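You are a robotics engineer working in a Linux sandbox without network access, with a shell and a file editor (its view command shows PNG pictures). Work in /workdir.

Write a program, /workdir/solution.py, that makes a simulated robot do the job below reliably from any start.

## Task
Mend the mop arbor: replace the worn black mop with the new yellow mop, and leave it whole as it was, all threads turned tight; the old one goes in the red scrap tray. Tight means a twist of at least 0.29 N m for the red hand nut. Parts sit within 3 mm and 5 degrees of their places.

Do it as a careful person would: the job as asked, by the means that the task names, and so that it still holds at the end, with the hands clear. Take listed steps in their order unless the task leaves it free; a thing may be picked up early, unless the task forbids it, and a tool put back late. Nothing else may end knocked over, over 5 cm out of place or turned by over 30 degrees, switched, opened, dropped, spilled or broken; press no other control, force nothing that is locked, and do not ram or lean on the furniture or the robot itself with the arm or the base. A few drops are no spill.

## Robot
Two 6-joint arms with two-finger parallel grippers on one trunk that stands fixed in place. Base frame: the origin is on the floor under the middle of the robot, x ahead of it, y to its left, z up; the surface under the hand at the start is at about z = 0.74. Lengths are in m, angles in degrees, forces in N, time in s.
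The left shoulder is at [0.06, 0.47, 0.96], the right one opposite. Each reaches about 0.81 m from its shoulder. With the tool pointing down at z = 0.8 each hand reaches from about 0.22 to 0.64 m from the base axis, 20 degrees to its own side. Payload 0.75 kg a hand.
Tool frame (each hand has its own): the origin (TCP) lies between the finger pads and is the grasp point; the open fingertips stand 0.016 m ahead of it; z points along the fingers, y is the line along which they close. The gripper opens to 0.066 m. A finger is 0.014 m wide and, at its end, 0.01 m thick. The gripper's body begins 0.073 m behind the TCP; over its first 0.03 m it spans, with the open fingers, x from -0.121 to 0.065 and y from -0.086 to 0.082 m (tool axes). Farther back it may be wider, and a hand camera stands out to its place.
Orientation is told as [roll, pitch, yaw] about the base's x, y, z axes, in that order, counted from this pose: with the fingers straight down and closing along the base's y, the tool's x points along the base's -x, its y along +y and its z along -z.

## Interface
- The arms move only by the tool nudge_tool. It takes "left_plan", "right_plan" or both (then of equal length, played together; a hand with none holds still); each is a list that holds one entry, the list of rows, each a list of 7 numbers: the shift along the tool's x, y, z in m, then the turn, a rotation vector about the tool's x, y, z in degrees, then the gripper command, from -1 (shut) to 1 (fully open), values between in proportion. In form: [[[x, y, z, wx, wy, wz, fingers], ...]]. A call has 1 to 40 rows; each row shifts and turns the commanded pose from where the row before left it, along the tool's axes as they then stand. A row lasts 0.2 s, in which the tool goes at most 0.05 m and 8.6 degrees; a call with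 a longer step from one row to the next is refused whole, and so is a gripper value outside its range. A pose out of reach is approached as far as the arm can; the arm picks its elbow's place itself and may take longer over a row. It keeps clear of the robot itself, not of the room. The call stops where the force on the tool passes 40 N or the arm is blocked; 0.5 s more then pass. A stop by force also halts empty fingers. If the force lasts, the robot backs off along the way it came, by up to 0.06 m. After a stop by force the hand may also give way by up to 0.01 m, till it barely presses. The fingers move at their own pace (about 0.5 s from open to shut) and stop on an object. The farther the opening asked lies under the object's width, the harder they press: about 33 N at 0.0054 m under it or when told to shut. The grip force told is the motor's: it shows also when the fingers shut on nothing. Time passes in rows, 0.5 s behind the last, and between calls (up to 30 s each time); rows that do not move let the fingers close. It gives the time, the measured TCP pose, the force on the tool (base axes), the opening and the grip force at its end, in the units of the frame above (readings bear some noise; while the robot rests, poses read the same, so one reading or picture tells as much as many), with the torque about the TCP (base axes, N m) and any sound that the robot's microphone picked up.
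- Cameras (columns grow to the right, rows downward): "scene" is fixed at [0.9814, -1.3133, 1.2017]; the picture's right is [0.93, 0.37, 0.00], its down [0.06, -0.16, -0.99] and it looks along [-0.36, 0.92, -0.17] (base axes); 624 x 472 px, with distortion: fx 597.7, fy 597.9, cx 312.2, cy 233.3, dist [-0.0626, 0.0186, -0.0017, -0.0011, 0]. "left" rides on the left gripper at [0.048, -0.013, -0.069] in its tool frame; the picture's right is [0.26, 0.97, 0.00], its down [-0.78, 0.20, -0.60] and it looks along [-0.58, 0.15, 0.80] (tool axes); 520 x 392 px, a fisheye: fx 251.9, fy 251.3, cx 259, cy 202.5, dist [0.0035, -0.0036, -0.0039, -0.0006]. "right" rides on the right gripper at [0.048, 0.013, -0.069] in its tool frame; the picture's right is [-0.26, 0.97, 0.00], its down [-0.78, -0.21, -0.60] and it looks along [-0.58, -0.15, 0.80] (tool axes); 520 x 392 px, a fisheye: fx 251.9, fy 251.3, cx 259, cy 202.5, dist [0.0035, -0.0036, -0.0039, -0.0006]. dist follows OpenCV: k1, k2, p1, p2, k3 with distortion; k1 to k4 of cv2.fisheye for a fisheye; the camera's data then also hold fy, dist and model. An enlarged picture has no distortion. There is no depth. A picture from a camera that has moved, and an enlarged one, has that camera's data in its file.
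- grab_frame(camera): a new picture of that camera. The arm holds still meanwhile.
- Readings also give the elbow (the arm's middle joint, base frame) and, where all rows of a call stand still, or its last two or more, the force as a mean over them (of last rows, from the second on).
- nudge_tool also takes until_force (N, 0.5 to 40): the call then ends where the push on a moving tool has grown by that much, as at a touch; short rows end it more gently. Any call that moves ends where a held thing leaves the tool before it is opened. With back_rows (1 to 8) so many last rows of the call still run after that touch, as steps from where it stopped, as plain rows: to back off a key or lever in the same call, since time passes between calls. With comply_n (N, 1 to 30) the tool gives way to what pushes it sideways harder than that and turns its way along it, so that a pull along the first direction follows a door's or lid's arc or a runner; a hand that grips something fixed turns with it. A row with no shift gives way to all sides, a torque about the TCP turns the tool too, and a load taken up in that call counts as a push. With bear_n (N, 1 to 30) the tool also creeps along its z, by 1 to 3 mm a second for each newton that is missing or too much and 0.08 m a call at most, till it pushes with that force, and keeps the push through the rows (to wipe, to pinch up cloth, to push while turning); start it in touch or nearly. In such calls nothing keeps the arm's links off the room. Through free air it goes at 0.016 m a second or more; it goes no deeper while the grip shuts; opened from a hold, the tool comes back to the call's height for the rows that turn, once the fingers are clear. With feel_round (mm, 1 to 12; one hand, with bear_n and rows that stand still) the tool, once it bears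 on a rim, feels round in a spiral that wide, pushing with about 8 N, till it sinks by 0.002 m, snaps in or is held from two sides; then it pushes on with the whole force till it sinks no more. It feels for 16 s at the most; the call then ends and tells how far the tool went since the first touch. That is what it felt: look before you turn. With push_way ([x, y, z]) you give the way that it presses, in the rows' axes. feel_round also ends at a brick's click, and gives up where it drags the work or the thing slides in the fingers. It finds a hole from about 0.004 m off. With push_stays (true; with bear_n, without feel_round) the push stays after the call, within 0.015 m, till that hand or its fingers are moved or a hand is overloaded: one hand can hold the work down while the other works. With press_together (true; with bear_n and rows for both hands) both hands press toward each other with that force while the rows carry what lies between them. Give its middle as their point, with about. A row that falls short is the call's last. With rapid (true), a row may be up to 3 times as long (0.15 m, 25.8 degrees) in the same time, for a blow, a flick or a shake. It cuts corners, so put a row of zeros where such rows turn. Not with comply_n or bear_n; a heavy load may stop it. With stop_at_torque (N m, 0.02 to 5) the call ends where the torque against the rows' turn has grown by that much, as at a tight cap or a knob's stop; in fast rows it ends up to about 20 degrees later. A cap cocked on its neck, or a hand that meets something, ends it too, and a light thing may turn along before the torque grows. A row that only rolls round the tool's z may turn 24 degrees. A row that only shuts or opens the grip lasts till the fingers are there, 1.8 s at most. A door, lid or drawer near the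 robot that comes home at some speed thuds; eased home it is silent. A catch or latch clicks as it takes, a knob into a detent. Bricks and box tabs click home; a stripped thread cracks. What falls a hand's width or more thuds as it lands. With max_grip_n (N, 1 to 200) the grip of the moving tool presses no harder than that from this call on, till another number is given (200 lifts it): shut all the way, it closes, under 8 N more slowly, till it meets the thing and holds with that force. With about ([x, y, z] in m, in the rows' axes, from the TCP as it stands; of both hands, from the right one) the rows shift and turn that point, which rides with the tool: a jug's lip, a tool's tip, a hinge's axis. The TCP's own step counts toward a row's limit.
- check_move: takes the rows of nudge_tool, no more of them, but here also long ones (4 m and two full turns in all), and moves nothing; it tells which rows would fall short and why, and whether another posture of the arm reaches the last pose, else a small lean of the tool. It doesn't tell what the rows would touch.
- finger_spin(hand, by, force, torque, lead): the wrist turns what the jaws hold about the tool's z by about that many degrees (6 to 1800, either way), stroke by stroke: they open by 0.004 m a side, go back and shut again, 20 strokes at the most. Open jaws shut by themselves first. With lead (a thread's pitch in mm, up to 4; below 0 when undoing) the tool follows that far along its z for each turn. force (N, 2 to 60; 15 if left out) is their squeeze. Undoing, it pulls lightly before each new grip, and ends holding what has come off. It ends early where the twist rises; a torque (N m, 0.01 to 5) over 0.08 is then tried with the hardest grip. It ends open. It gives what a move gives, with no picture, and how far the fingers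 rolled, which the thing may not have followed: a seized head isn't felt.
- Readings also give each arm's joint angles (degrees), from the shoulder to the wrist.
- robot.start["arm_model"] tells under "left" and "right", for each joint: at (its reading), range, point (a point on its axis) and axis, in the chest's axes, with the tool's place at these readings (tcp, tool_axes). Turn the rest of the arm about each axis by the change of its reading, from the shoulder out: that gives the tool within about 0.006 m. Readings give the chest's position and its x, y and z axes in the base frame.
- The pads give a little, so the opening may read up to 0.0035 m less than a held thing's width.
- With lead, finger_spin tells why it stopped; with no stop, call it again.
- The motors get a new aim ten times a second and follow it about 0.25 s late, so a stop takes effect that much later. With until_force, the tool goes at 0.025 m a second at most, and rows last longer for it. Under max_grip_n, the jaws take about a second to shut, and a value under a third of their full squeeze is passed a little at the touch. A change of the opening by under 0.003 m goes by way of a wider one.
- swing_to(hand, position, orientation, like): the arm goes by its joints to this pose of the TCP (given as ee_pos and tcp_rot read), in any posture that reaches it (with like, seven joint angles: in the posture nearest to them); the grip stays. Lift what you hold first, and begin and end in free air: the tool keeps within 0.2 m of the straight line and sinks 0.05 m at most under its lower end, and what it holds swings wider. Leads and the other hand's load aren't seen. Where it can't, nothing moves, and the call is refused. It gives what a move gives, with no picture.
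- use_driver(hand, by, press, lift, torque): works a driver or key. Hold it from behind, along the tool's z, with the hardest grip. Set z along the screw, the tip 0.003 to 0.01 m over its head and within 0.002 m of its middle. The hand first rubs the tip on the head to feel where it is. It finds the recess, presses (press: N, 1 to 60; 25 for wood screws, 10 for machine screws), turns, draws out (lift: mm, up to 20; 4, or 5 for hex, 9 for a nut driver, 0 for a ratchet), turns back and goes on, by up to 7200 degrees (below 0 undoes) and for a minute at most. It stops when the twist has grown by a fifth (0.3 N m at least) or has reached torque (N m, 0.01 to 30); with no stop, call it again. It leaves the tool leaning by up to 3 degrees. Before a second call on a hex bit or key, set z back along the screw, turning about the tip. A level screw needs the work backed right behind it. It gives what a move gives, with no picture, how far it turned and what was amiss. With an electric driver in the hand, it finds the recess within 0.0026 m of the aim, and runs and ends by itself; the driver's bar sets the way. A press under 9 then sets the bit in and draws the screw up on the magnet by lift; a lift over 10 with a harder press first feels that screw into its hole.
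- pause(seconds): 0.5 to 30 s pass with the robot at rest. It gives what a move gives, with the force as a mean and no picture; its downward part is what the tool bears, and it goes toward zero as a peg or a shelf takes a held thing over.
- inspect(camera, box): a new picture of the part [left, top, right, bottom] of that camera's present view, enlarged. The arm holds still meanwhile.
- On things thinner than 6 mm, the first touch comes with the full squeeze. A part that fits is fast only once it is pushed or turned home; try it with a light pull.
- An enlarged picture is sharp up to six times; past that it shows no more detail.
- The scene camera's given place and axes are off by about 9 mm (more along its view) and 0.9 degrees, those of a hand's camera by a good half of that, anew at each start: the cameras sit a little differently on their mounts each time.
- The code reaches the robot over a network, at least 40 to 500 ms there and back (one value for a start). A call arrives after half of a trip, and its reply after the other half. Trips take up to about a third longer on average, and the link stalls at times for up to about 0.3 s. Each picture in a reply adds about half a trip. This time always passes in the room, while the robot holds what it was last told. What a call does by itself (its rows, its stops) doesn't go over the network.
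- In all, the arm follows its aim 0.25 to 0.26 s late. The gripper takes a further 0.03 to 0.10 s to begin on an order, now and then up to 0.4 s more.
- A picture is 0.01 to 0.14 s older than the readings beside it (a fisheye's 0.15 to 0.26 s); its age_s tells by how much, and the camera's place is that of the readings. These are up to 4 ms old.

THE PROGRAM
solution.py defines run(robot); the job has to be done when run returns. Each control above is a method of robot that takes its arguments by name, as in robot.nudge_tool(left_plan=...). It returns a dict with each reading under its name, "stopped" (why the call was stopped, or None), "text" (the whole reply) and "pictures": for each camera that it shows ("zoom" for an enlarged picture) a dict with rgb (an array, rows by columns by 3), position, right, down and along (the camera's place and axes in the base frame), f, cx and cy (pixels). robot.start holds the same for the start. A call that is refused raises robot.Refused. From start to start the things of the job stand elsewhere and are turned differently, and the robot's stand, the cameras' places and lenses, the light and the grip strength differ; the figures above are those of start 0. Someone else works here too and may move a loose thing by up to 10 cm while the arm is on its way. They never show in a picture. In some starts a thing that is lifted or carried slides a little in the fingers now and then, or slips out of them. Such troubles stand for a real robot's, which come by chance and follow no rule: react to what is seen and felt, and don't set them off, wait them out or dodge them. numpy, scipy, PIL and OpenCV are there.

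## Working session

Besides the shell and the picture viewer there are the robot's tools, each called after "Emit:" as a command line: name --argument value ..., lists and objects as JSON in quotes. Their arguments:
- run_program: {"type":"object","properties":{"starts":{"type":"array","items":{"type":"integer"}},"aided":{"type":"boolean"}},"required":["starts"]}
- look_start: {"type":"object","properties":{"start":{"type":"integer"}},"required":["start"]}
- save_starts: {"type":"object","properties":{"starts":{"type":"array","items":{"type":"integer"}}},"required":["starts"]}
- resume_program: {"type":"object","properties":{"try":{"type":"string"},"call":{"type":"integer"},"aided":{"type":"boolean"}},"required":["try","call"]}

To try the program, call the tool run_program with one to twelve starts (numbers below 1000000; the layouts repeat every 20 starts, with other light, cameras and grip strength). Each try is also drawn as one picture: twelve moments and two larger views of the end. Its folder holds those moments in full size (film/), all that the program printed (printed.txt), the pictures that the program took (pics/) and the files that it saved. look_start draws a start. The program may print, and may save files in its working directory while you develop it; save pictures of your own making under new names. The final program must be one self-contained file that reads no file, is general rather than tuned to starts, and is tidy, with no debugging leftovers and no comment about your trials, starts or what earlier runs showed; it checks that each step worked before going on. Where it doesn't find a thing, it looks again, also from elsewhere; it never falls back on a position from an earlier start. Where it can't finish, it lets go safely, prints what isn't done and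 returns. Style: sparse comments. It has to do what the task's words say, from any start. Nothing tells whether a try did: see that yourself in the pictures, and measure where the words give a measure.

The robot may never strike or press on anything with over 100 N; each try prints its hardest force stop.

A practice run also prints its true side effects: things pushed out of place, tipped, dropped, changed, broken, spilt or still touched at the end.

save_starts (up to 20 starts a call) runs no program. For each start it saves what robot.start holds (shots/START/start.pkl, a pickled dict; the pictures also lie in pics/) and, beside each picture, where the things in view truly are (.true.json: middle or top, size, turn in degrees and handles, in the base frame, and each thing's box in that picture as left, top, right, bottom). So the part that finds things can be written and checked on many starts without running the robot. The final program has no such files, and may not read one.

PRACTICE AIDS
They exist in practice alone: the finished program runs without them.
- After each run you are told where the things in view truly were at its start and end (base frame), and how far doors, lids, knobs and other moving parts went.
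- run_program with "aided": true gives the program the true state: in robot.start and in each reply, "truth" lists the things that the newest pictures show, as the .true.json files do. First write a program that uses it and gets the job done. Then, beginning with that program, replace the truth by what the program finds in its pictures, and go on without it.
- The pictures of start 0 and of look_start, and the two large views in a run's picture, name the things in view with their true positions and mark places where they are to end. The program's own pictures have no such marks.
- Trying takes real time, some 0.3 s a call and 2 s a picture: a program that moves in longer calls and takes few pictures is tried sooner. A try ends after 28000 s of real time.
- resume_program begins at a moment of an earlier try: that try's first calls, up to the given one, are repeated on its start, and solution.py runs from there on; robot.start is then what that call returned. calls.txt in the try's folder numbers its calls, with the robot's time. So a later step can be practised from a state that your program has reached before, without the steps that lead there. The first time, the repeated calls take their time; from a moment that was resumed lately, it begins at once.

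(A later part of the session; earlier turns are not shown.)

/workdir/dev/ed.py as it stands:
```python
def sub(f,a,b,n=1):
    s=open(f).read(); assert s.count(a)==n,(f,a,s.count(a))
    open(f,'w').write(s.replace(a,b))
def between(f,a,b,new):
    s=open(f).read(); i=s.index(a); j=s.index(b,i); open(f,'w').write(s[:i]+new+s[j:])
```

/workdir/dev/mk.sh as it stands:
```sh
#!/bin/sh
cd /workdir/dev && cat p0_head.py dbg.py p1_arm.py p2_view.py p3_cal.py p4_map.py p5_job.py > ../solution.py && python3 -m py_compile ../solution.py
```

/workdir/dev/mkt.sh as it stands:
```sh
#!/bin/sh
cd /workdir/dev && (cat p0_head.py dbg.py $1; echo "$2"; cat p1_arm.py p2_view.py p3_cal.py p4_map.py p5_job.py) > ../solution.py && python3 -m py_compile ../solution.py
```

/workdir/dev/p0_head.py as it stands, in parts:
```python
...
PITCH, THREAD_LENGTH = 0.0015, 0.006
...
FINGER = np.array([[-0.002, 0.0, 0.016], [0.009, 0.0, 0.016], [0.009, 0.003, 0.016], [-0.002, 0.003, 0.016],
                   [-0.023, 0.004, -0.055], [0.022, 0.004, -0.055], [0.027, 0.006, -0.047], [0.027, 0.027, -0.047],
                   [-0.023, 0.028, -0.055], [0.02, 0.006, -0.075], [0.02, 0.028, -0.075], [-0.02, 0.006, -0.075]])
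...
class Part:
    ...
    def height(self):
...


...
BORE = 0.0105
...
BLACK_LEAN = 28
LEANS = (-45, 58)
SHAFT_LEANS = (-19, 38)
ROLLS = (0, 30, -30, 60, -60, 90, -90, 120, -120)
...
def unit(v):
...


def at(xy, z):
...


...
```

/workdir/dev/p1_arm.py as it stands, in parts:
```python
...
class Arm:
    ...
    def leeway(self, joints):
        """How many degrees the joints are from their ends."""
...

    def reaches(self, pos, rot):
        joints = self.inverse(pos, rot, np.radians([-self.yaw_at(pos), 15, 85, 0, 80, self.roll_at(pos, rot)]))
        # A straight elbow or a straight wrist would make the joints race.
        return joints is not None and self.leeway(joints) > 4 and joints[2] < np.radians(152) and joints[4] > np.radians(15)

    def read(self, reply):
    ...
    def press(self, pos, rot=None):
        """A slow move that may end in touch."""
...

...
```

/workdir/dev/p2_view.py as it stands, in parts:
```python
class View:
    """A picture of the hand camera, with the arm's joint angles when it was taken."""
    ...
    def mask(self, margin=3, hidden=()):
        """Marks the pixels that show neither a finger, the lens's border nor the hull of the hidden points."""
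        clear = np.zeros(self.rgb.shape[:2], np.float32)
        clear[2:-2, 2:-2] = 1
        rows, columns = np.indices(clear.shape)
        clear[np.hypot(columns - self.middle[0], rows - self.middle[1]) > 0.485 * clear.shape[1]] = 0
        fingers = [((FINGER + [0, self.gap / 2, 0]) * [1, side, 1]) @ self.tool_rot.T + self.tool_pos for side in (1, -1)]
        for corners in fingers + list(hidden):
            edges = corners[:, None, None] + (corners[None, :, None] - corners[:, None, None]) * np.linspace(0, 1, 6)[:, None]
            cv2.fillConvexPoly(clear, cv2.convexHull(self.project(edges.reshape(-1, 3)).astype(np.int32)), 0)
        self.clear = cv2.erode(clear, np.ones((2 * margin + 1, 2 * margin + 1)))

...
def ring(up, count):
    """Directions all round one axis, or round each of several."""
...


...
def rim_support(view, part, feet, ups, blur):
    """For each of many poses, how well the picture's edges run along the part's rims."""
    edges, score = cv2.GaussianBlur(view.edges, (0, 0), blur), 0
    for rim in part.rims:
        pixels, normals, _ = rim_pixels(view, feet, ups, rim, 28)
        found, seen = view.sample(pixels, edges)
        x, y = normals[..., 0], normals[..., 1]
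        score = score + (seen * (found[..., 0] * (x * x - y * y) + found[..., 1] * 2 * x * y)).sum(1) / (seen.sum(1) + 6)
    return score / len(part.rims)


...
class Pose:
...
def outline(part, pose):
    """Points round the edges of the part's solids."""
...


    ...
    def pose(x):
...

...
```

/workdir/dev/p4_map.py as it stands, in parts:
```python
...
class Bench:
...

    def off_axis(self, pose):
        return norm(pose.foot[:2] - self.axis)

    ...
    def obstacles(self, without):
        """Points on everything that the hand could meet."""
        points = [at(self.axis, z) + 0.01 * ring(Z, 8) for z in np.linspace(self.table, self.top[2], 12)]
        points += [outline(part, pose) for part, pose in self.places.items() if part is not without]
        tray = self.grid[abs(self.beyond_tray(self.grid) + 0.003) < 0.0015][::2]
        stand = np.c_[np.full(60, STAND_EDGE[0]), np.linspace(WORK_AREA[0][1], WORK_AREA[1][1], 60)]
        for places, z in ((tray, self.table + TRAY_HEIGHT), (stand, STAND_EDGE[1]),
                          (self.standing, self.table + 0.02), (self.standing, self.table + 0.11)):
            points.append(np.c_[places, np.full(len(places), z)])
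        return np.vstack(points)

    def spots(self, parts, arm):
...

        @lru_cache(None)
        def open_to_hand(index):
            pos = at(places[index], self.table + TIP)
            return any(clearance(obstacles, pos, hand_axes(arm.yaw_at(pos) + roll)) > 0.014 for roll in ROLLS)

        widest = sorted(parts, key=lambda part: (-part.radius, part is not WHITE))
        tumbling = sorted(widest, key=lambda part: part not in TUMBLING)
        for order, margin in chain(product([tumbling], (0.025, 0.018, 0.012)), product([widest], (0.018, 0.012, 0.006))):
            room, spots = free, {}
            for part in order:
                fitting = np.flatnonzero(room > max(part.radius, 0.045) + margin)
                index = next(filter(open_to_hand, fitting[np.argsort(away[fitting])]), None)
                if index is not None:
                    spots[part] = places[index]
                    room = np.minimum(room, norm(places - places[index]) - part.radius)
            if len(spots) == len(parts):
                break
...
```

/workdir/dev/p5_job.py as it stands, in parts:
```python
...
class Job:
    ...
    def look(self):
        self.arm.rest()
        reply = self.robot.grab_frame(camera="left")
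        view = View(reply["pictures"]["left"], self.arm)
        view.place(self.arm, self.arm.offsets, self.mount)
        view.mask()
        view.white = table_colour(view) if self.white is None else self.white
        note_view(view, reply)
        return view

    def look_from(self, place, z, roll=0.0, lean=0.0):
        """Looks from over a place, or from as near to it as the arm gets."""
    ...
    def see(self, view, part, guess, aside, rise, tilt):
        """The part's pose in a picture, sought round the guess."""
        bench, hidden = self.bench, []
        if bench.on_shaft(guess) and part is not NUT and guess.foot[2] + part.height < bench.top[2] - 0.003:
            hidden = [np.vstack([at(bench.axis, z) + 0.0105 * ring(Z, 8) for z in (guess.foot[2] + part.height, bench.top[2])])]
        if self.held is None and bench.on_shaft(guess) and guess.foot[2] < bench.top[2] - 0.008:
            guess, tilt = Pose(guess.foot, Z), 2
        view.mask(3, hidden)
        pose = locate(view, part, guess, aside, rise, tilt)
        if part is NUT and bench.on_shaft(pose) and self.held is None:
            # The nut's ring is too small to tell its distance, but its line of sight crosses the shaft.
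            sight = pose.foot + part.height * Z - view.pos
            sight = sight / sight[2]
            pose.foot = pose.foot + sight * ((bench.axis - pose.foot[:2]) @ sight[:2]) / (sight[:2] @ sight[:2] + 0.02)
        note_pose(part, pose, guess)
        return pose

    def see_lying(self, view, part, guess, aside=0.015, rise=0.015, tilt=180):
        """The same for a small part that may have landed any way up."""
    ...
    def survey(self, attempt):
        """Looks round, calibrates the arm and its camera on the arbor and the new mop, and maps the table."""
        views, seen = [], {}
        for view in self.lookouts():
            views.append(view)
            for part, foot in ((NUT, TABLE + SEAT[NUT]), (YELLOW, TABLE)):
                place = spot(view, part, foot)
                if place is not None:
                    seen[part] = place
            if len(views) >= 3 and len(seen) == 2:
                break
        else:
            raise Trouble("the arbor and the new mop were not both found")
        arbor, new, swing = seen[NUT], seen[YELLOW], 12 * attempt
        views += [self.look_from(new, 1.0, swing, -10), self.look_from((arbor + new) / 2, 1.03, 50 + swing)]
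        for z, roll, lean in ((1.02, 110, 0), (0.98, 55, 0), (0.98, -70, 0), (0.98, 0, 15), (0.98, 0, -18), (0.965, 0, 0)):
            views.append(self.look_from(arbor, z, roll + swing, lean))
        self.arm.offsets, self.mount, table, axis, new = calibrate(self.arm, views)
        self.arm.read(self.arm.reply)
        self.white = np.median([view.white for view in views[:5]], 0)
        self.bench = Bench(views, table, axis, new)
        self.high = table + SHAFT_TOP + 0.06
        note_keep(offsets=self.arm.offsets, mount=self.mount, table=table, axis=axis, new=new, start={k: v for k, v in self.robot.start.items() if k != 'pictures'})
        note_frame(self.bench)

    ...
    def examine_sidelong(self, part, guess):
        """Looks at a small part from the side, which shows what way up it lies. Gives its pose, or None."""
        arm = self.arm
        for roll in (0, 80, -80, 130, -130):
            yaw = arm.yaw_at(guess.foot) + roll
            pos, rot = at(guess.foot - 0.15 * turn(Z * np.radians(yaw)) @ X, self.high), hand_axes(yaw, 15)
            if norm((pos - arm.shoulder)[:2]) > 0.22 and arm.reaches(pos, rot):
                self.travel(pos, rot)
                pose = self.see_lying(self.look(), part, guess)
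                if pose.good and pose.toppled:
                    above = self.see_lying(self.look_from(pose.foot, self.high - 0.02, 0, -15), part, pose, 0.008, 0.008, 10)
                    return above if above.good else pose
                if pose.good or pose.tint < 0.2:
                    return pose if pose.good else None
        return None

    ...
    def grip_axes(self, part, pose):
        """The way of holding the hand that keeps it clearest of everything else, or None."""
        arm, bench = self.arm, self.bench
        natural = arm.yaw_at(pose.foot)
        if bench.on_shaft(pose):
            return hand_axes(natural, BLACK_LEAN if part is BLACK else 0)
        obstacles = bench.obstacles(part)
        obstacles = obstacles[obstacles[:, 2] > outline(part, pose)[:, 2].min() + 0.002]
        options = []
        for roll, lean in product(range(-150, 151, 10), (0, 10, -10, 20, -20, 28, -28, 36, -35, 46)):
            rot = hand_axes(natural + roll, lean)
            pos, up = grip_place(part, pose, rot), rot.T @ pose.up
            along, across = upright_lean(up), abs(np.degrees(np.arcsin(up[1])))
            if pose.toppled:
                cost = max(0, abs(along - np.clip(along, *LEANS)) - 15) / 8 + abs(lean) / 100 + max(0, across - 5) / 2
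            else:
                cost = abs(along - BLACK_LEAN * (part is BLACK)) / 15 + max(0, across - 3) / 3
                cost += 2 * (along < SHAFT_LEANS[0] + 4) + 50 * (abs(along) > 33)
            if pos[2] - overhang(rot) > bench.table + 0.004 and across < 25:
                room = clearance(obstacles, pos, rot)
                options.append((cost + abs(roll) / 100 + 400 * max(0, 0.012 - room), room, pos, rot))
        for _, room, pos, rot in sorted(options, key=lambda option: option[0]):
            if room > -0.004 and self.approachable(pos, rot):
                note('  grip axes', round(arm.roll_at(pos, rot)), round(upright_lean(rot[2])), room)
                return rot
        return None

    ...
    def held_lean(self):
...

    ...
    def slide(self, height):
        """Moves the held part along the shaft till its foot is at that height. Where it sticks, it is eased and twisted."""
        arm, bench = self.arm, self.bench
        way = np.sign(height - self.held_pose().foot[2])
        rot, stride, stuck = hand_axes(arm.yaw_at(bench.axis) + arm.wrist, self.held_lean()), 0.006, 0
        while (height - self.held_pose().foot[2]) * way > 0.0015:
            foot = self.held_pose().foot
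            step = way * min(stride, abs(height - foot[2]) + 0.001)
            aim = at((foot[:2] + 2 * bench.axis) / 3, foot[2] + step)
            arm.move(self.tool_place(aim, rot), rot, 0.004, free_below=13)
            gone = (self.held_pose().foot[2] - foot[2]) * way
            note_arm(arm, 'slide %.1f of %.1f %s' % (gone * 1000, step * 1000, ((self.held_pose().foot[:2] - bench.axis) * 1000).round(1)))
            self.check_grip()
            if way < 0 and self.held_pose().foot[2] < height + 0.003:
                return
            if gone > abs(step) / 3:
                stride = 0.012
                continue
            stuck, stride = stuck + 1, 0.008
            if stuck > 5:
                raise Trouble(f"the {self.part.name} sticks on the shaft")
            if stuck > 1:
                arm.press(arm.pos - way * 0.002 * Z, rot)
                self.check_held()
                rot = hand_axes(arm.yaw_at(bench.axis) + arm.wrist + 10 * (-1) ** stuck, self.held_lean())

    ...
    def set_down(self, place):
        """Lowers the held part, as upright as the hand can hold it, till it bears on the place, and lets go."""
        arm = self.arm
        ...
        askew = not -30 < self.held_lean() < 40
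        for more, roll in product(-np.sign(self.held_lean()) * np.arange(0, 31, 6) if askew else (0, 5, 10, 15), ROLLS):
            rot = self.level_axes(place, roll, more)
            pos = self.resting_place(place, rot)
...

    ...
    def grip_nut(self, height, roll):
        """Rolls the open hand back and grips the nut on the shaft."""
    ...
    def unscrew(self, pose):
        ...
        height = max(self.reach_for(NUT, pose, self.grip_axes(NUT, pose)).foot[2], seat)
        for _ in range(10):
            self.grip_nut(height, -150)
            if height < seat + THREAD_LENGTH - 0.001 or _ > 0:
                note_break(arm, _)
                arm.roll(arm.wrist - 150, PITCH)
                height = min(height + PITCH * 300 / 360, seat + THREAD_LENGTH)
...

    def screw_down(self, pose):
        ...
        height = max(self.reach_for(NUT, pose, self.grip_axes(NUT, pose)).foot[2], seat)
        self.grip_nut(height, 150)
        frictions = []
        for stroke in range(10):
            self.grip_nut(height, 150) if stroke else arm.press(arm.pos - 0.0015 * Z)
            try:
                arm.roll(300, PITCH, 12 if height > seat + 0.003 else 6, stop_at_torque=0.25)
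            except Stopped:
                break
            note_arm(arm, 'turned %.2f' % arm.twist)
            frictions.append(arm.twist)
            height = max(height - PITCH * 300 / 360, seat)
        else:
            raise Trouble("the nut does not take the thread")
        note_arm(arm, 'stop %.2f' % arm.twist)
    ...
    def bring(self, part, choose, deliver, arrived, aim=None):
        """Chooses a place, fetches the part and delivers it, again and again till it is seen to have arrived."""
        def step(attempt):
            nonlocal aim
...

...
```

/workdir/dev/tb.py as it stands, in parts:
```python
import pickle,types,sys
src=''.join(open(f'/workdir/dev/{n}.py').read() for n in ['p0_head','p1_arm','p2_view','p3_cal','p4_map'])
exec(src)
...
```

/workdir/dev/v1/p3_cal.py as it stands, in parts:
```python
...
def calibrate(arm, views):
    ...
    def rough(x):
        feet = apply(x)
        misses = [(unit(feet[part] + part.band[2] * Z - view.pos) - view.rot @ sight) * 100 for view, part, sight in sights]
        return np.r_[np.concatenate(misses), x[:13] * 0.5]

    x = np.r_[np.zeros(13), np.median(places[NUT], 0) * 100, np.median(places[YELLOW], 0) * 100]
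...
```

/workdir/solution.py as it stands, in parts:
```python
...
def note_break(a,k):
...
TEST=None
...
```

```bash
cd /workdir/dev; cat > /tmp/e.py <<'EOF'
from ed import *
J='p5_job.py'
sub(J,'''        for _ in range(10):
            self.grip_nut(height, -150)
            if height < seat + THREAD_LENGTH - 0.001 or _ > 0:
                note_break(arm, _)
''','''        for stroke in range(10):
            self.grip_nut(height, -150)
            if height < seat + THREAD_LENGTH - 0.001 or stroke > 0:
''')
sub(J,'''        self.grip_nut(height, 150)
        frictions = []
        for stroke in range(10):
            self.grip_nut(height, 150) if stroke else arm.press(arm.pos - 0.0015 * Z)
            try:
                arm.roll(300, PITCH, 12 if height > seat + 0.003 else 6, stop_at_torque=0.25)
            except Stopped:
                break
''','''        frictions = []
        for stroke in range(10):
            self.grip_nut(height, 150)
            if stroke == 0:
                arm.press(arm.pos - 0.0015 * Z)
            try:
                arm.roll(300, PITCH, 12 if height > seat + 0.003 else 6, stop_at_torque=0.25)
            except Stopped as stop:
                if "torque" in str(stop):
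                    break
                raise
''')
sub(J,'''(0, 10, -10, 20, -20, 28, -28, 36, -35, 46)''','GRIP_LEANS')
sub('p0_head.py','LEANS = (-45, 58)\nSHAFT_LEANS','GRIP_LEANS = (0, 10, -10, 20, -20, 28, -28, 36, -35, 46)\nLEAN_RANGE = (-45, 58)\nSHAFT_LEANS')
sub(J,'*LEANS','*LEAN_RANGE',2)
sub('p0_head.py','SHAFT_LEANS','SHAFT_LEAN_RANGE')
sub(J,'SHAFT_LEANS','SHAFT_LEAN_RANGE',3)
sub('p1_arm.py','''        # A straight elbow or a straight wrist would make the joints race.
        return joints is not None and self.leeway(joints) > 4 and joints[2] < np.radians(152) and joints[4] > np.radians(15)
''','''        if joints is None or self.leeway(joints) < 4:
            return False
        # A straight elbow or a straight wrist would make the joints race.
        return joints[2] < np.radians(152) and joints[4] > np.radians(15)
''')
sub('p2_view.py','''        fingers = [((FINGER + [0, self.gap / 2, 0]) * [1, side, 1]) @ self.tool_rot.T + self.tool_pos for side in (1, -1)]
        for corners in fingers + list(hidden):
            edges = corners[:, None, None] + (corners[None, :, None] - corners[:, None, None]) * np.linspace(0, 1, 6)[:, None]
''','''        finger = FINGER + self.gap / 2 * Y
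        for corners in chain(((finger * [1, side, 1]) @ self.tool_rot.T + self.tool_pos for side in (1, -1)), hidden):
            edges = np.linspace(corners[:, None], corners[None, :], 6)
''')
sub('p2_view.py','''        score = score + (seen * (found[..., 0] * (x * x - y * y) + found[..., 1] * 2 * x * y)).sum(1) / (seen.sum(1) + 6)
''','''        along = found[..., 0] * (x * x - y * y) + found[..., 1] * 2 * x * y
        score = score + (seen * along).sum(1) / (seen.sum(1) + 6)
''')
sub('p3_cal.py','''        misses = [(unit(feet[part] + part.band[2] * Z - view.pos) - view.rot @ sight) * 100 for view, part, sight in sights]
        return np.r_[np.concatenate(misses), x[:13] * 0.5]
''','''        misses = [unit(feet[part] + part.band[2] * Z - view.pos) - view.rot @ sight for view, part, sight in sights]
        return np.r_[np.concatenate(misses) * 100, x[:13] * 0.5]
''')
sub('p4_map.py','''        for order, margin in chain(product([tumbling], (0.025, 0.018, 0.012)), product([widest], (0.018, 0.012, 0.006))):
''','''        plans = chain(product([tumbling], (0.025, 0.018, 0.012)), product([widest], (0.018, 0.012, 0.006)))
        for order, margin in plans:
''')
sub(J,'''            hidden = [np.vstack([at(bench.axis, z) + 0.0105 * ring(Z, 8) for z in (guess.foot[2] + part.height, bench.top[2])])]
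''','''            hidden = [bench.shaft(guess.foot[2] + part.height, 2)]
''')
sub('p4_map.py','''        points = [at(self.axis, z) + 0.01 * ring(Z, 8) for z in np.linspace(self.table, self.top[2], 12)]
        points += [outline(part, pose) for part, pose in self.places.items() if part is not without]
''','''        points = [self.shaft(self.table, 12)]
        points += [outline(part, pose) for part, pose in self.places.items() if part is not without]
''')
sub('p4_map.py','''    def off_axis(self, pose):''','''    def shaft(self, bottom, rings):
        return np.vstack([at(self.axis, z) + BORE * ring(Z, 8) for z in np.linspace(bottom, self.top[2], rings)])

    def off_axis(self, pose):''')
sub(J,'''        for z, roll, lean in ((1.02, 110, 0), (0.98, 55, 0), (0.98, -70, 0), (0.98, 0, 15), (0.98, 0, -18), (0.965, 0, 0)):
            views.append(self.look_from(arbor, z, roll + swing, lean))
''','''        views += [self.look_from(arbor, z, roll + swing, lean) for z, roll, lean in ARBOR_VIEWS]
''')
sub('p0_head.py','ROLLS = ','''# The hand's height, roll and lean for the pictures of the arbor that calibrate the arm.
ARBOR_VIEWS = ((1.02, 110, 0), (0.98, 55, 0), (0.98, -70, 0), (0.98, 0, 15), (0.98, 0, -18), (0.965, 0, 0))
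ROLLS = ''')
sub(J,'''                    above = self.see_lying(self.look_from(pose.foot, self.high - 0.02, 0, -15), part, pose, 0.008, 0.008, 10)
''','''                    view = self.look_from(pose.foot, self.high - 0.02, 0, -15)
                    above = self.see_lying(view, part, pose, 0.008, 0.008, 10)
''')
sub(J,'''"""Moves the held part along the shaft till its foot is at that height. Where it sticks, it is eased and twisted."""''','''"""Slides the held part's foot along the shaft to that height; where it sticks, eases and twists it."""''')
sub(J,'''        for more, roll in product(-np.sign(self.held_lean()) * np.arange(0, 31, 6) if askew else (0, 5, 10, 15), ROLLS):
''','''        leans = -np.sign(self.held_lean()) * np.arange(0, 31, 6) if askew else (0, 5, 10, 15)
        for more, roll in product(leans, ROLLS):
''')
sub(J,'''        reply = self.robot.grab_frame(camera="left")
        view = View(reply["pictures"]["left"], self.arm)
''','''        reply = self.robot.grab_frame(camera=self.arm.side)
        view = View(reply["pictures"][self.arm.side], self.arm)
''')
EOF
PYTHONPATH=. python3 /tmp/e.py
cat > final.py <<'EOF'
import re
src=''.join(open(f'/workdir/dev/{n}.py').read().rstrip('\n')+'\n\n\n' for n in ['p0_head','p1_arm','p2_view','p3_cal','p4_map','p5_job']).rstrip('\n')+'\n'
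lines=[l for l in src.split('\n') if not re.match(r'\s*(note\w*\(|if TEST)',l)]
src='\n'.join(lines).replace('def step(attempt):','def step(_):')
assert 'note' not in src.replace('Notes',''), [l for l in lines if 'note' in l]
open('/workdir/solution.py','w').write(src)
compile(src,'s','exec')
print(len(lines),'lines; long:',[i+1 for i,l in enumerate(lines) if len(l)>120])
EOF
python3 final.py; python3 -m pyflakes ../solution.py 2>&1 | head
```

```text
1579 lines; long: [1177]
python3.13: No module named pyflakes
```

Emit:
run_program --starts '[20,21,22,23,24,25]'

```text
start 20: the program ran to its end; ended at 1038 s after 633 calls; force stops 0; side effects: none; picture: runs/026_start20/film.png
truly, at the start (base frame, m): brown arbor mop middle [0.347, 0.126, 0.781], turned -45.0 degrees; new yellow mop middle [0.302, 0.445, 0.751], turned -168.0 degrees; blue arbor mop middle [0.347, 0.126, 0.825], turned -45.0 degrees; white arbor mop middle [0.347, 0.126, 0.847], turned -45.0 degrees; steel clamp flange middle [0.347, 0.126, 0.864], turned -45.0 degrees; brass collar middle [0.347, 0.126, 0.876], turned -45.0 degrees; red hand nut middle [0.347, 0.126, 0.891], turned -45.0 degrees; worn black mop middle [0.347, 0.126, 0.803], turned -45.0 degrees; red scrap tray top [0.587, 0.084, 0.744], turned -45.0 degrees
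truly, at the end (base frame, m): brown arbor mop middle [0.346, 0.126, 0.781], turned -45.0 degrees; new yellow mop middle [0.346, 0.126, 0.803], turned 157.0 degrees; blue arbor mop middle [0.346, 0.127, 0.825], turned -176.0 degrees; white arbor mop middle [0.346, 0.127, 0.847], turned -45.0 degrees; steel clamp flange middle [0.346, 0.126, 0.864], turned 24.0 degrees; brass collar middle [0.346, 0.126, 0.876], turned -45.0 degrees; red hand nut middle [0.347, 0.126, 0.891], turned -161.0 degrees; worn black mop middle [0.587, 0.084, 0.755], turned -31.0 degrees; red scrap tray top [0.587, 0.084, 0.744], turned -45.0 degrees; red scrap tray middle [0.587, 0.084, 0.755], turned -45.0 degrees; leaflet middle [0.642, 0.47, 0.873], turned -41.0 degrees
The yellow mop is on, the nut is tight and the black mop is in the scrap tray.

start 21: the program ran to its end; ended at 975 s after 633 calls; force stops 0; side effects: none; picture: runs/026_start21/film.png
truly, at the start (base frame, m): brown arbor mop middle [0.347, 0.126, 0.781], turned -45.0 degrees; new yellow mop middle [0.288, 0.3, 0.751], turned 120.0 degrees; blue arbor mop middle [0.347, 0.126, 0.825], turned -45.0 degrees; white arbor mop middle [0.347, 0.126, 0.847], turned -45.0 degrees; steel clamp flange middle [0.347, 0.126, 0.864], turned -45.0 degrees; brass collar middle [0.347, 0.126, 0.876], turned -45.0 degrees; red hand nut middle [0.347, 0.126, 0.891], turned -45.0 degrees; worn black mop middle [0.347, 0.126, 0.803], turned -45.0 degrees; red scrap tray top [0.587, 0.084, 0.744], turned -45.0 degrees; red scrap tray middle [0.587, 0.084, 0.755], turned -45.0 degrees
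truly, at the end (base frame, m): brown arbor mop middle [0.347, 0.127, 0.781], turned -45.0 degrees; new yellow mop middle [0.346, 0.126, 0.803], turned 87.0 degrees; blue arbor mop middle [0.346, 0.127, 0.825], turned -73.0 degrees; white arbor mop middle [0.346, 0.126, 0.847], turned -45.0 degrees; steel clamp flange middle [0.346, 0.126, 0.864], turned -15.0 degrees; brass collar middle [0.346, 0.126, 0.876], turned -62.0 degrees; red hand nut middle [0.347, 0.126, 0.891], turned -169.0 degrees; worn black mop middle [0.584, 0.088, 0.755], turned -32.0 degrees; red scrap tray top [0.587, 0.084, 0.744], turned -45.0 degrees; red scrap tray middle [0.587, 0.084, 0.755], turned -45.0 degrees; leaflet middle [0.667, 0.459, 0.873], turned -45.0 degrees
The yellow mop is on, the nut is tight and the black mop is in the scrap tray.

start 22: the program ran to its end; ended at 802 s after 562 calls; force stops 0; side effects: none; picture: runs/026_start22/film.png
truly, at the start (base frame, m): brown arbor mop middle [0.347, 0.126, 0.781], turned -45.0 degrees; new yellow mop middle [0.305, 0.416, 0.751], turned -149.0 degrees; blue arbor mop middle [0.347, 0.126, 0.825], turned -45.0 degrees; white arbor mop middle [0.347, 0.126, 0.847], turned -45.0 degrees; steel clamp flange middle [0.347, 0.126, 0.864], turned -45.0 degrees; brass collar middle [0.347, 0.126, 0.876], turned -45.0 degrees; red hand nut middle [0.347, 0.126, 0.891], turned -45.0 degrees; worn black mop middle [0.347, 0.126, 0.803], turned -45.0 degrees; red scrap tray top [0.587, 0.084, 0.744], turned -45.0 degrees; leaflet middle [0.658, 0.448, 0.873], turned -44.0 degrees; red scrap tray middle [0.587, 0.084, 0.755], turned -45.0 degrees
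truly, at the end (base frame, m): brown arbor mop middle [0.346, 0.126, 0.781], turned -45.0 degrees; new yellow mop middle [0.347, 0.126, 0.803], turned 175.0 degrees; blue arbor mop middle [0.346, 0.127, 0.825], turned -85.0 degrees; white arbor mop middle [0.346, 0.127, 0.847], turned -25.0 degrees; steel clamp flange middle [0.347, 0.127, 0.864], turned -55.0 degrees; brass collar middle [0.346, 0.126, 0.876], turned -45.0 degrees; red hand nut middle [0.347, 0.126, 0.891], turned -172.0 degrees; worn black mop middle [0.589, 0.084, 0.755], turned -31.0 degrees; red scrap tray top [0.587, 0.083, 0.744], turned -45.0 degrees; red scrap tray middle [0.587, 0.083, 0.755], turned -45.0 degrees; leaflet middle [0.658, 0.448, 0.873], turned -44.0 degrees
The yellow mop is on, the nut is tight and the black mop is in the scrap tray.

start 23: the program ran to its end; ended at 946 s after 560 calls; force stops 0; side effects: none; picture: runs/026_start23/film.png
truly, at the start (base frame, m): brown arbor mop middle [0.347, 0.176, 0.781], turned -45.0 degrees; new yellow mop middle [0.316, 0.401, 0.751], turned 146.0 degrees; blue arbor mop middle [0.347, 0.176, 0.825], turned -45.0 degrees; white arbor mop middle [0.347, 0.176, 0.847], turned -45.0 degrees; steel clamp flange middle [0.347, 0.176, 0.864], turned -45.0 degrees; brass collar middle [0.347, 0.176, 0.876], turned -45.0 degrees; red hand nut middle [0.347, 0.176, 0.891], turned -45.0 degrees; worn black mop middle [0.347, 0.176, 0.803], turned -45.0 degrees; red scrap tray top [0.587, 0.134, 0.744], turned -45.0 degrees
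truly, at the end (base frame, m): brown arbor mop middle [0.347, 0.176, 0.781], turned -45.0 degrees; new yellow mop middle [0.347, 0.177, 0.803], turned 114.0 degrees; blue arbor mop middle [0.346, 0.176, 0.825], turned 45.0 degrees; white arbor mop middle [0.346, 0.176, 0.847], turned -46.0 degrees; steel clamp flange middle [0.346, 0.177, 0.864], turned -64.0 degrees; red hand nut middle [0.347, 0.176, 0.891], turned -170.0 degrees; worn black mop middle [0.596, 0.129, 0.755], turned -31.0 degrees; red scrap tray top [0.587, 0.134, 0.744], turned -45.0 degrees; red scrap tray middle [0.587, 0.134, 0.755], turned -45.0 degrees; leaflet middle [0.667, 0.497, 0.873], turned -45.0 degrees
The yellow mop is on, the nut is tight and the black mop is in the scrap tray.

start 24: the program ran to its end; ended at 1053 s after 601 calls; force stops 0; side effects: none; picture: runs/026_start24/film.png
truly, at the start (base frame, m): brown arbor mop middle [0.347, 0.176, 0.781], turned -45.0 degrees; new yellow mop middle [0.286, 0.357, 0.751], turned -11.0 degrees; blue arbor mop middle [0.347, 0.176, 0.825], turned -45.0 degrees; white arbor mop middle [0.347, 0.176, 0.847], turned -45.0 degrees; steel clamp flange middle [0.347, 0.176, 0.864], turned -45.0 degrees; brass collar middle [0.347, 0.176, 0.876], turned -45.0 degrees; red hand nut middle [0.347, 0.176, 0.891], turned -45.0 degrees; worn black mop middle [0.347, 0.176, 0.803], turned -45.0 degrees; red scrap tray top [0.587, 0.134, 0.744], turned -45.0 degrees; leaflet middle [0.637, 0.509, 0.873], turned -43.0 degrees
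truly, at the end (base frame, m): brown arbor mop middle [0.346, 0.175, 0.781], turned -45.0 degrees; new yellow mop middle [0.347, 0.176, 0.803], turned -55.0 degrees; blue arbor mop middle [0.346, 0.177, 0.825], turned -85.0 degrees; white arbor mop middle [0.347, 0.175, 0.847], turned -45.0 degrees; steel clamp flange middle [0.347, 0.177, 0.864], turned -40.0 degrees; brass collar middle [0.346, 0.176, 0.876], turned -54.0 degrees; red hand nut middle [0.347, 0.176, 0.891], turned -164.0 degrees; worn black mop middle [0.588, 0.132, 0.755], turned -32.0 degrees; red scrap tray top [0.587, 0.134, 0.744], turned -45.0 degrees; red scrap tray middle [0.587, 0.134, 0.755], turned -45.0 degrees; leaflet middle [0.637, 0.509, 0.873], turned -43.0 degrees
The yellow mop is on, the nut is tight and the black mop is in the scrap tray.

start 25: the program ran to its end; ended at 675 s after 447 calls; force stops 0; side effects: none; picture: runs/026_start25/film.png
truly, at the start (base frame, m): brown arbor mop middle [0.347, 0.126, 0.781], turned -45.0 degrees; new yellow mop middle [0.313, 0.351, 0.751], turned -74.0 degrees; blue arbor mop middle [0.347, 0.126, 0.825], turned -45.0 degrees; white arbor mop middle [0.347, 0.126, 0.847], turned -45.0 degrees; steel clamp flange middle [0.347, 0.126, 0.864], turned -45.0 degrees; brass collar middle [0.347, 0.126, 0.876], turned -45.0 degrees; red hand nut middle [0.347, 0.126, 0.891], turned -45.0 degrees; worn black mop middle [0.347, 0.126, 0.803], turned -45.0 degrees; red scrap tray top [0.587, 0.084, 0.744], turned -45.0 degrees; red scrap tray middle [0.587, 0.084, 0.755], turned -45.0 degrees
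truly, at the end (base frame, m): brown arbor mop middle [0.347, 0.126, 0.781], turned -45.0 degrees; new yellow mop middle [0.313, 0.351, 0.751], turned -74.0 degrees; blue arbor mop middle [0.347, 0.126, 0.825], turned -45.0 degrees; white arbor mop middle [0.347, 0.126, 0.847], turned -45.0 degrees; steel clamp flange middle [0.263, 0.216, 0.746], turned -21.0 degrees; brass collar middle [0.449, 0.393, 0.746], turned -125.0 degrees; red hand nut middle [0.456, 0.294, 0.749], turned -103.0 degrees; worn black mop middle [0.347, 0.126, 0.803], turned -45.0 degrees; red scrap tray top [0.587, 0.084, 0.744], turned -45.0 degrees; red scrap tray middle [0.587, 0.084, 0.755], turned -45.0 degrees
Stopped: the fingers did not get round the clamp flange. Not done: take off the clamp flange; take off the white mop; take off the blue mop; put the black mop in the scrap tray; put on the yellow mop; put on the blue mop; put on the white mop; put on the clamp flange; put on the collar; put on the hand nut; tighten the nut; see that the black mop is still in the tray.
```

View /workdir/runs/026_start25/film.png

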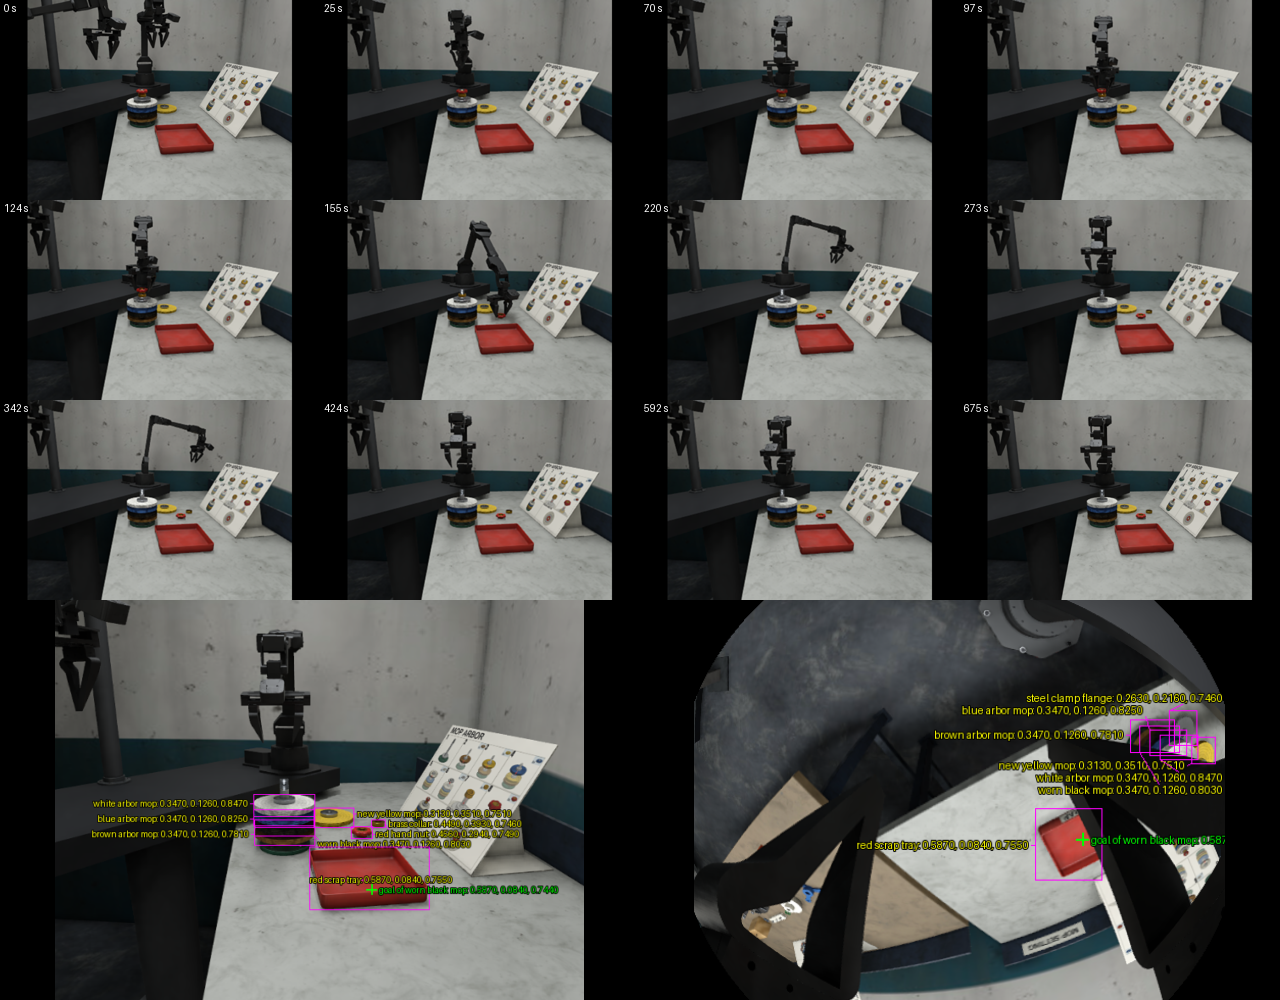

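View /workdir/runs/026_start23/film.png

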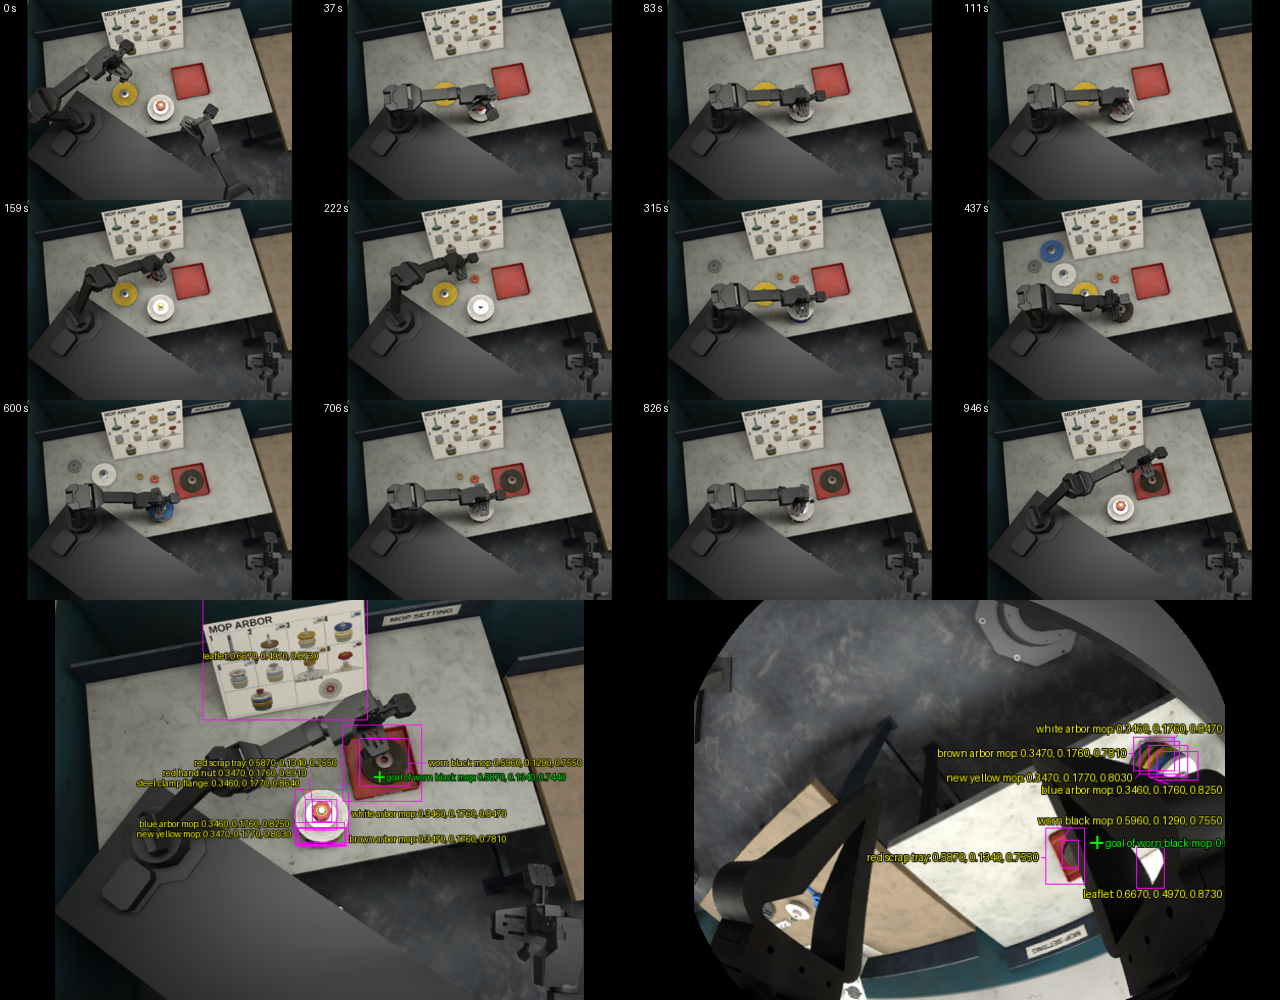

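```bash
cd /workdir; cp solution.py dev/final_v2.py; ls runs/026_start25 runs/026_start25/film; wc -l runs/026_start25/calls.txt; grep -n -i -E "left the tool|thud|stopped" runs/026_start2*/calls.txt | cut -c1-200 | head -30; sed -n 1,5p runs/026_start25/calls.txt | cut -c1-200
```

```text
runs/026_start25:
calls.txt
film
film.png
pics
printed.txt
solution.py

runs/026_start25/film:
00_0s.png
01_25s.png
02_70s.png
03_97s.png
04_124s.png
05_155s.png
06_220s.png
07_273s.png
08_342s.png
09_424s.png
10_592s.png
11_675s.png
447 runs/026_start25/calls.txt
1 2.3 s nudge_tool
2 4.1 s nudge_tool
3 5.2 s nudge_tool
4 5.4 s grab_frame
5 8.3 s nudge_tool
```

```bash
cd /workdir; sh dev/mk.sh
```

```text
(no output)
```

Emit:
run_program --starts '[25]' --aided true

```text
start 25: the program ran to its end; ended at 901 s after 585 calls; force stops 0; side effects: none; picture: runs/027_start25/film.png
truly, at the start (base frame, m): brown arbor mop middle [0.347, 0.126, 0.781], turned -45.0 degrees; new yellow mop middle [0.313, 0.351, 0.751], turned -74.0 degrees; blue arbor mop middle [0.347, 0.126, 0.825], turned -45.0 degrees; white arbor mop middle [0.347, 0.126, 0.847], turned -45.0 degrees; steel clamp flange middle [0.347, 0.126, 0.864], turned -45.0 degrees; brass collar middle [0.347, 0.126, 0.876], turned -45.0 degrees; red hand nut middle [0.347, 0.126, 0.891], turned -45.0 degrees; worn black mop middle [0.347, 0.126, 0.803], turned -45.0 degrees; red scrap tray top [0.587, 0.084, 0.744], turned -45.0 degrees; red scrap tray middle [0.587, 0.084, 0.755], turned -45.0 degrees
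truly, at the end (base frame, m): brown arbor mop middle [0.346, 0.126, 0.781], turned -45.0 degrees; new yellow mop middle [0.347, 0.127, 0.803], turned -99.0 degrees; blue arbor mop middle [0.346, 0.127, 0.825], turned 79.0 degrees; white arbor mop middle [0.347, 0.127, 0.847], turned -125.0 degrees; steel clamp flange middle [0.346, 0.127, 0.864], turned -63.0 degrees; brass collar middle [0.347, 0.127, 0.876], turned -45.0 degrees; red hand nut middle [0.347, 0.126, 0.891], turned -167.0 degrees; worn black mop middle [0.588, 0.085, 0.755], turned -31.0 degrees; red scrap tray top [0.587, 0.084, 0.744], turned -45.0 degrees; red scrap tray middle [0.587, 0.084, 0.755], turned -45.0 degrees; leaflet middle [0.665, 0.445, 0.873], turned -44.0 degrees
The yellow mop is on, the nut is tight and the black mop is in the scrap tray.
```

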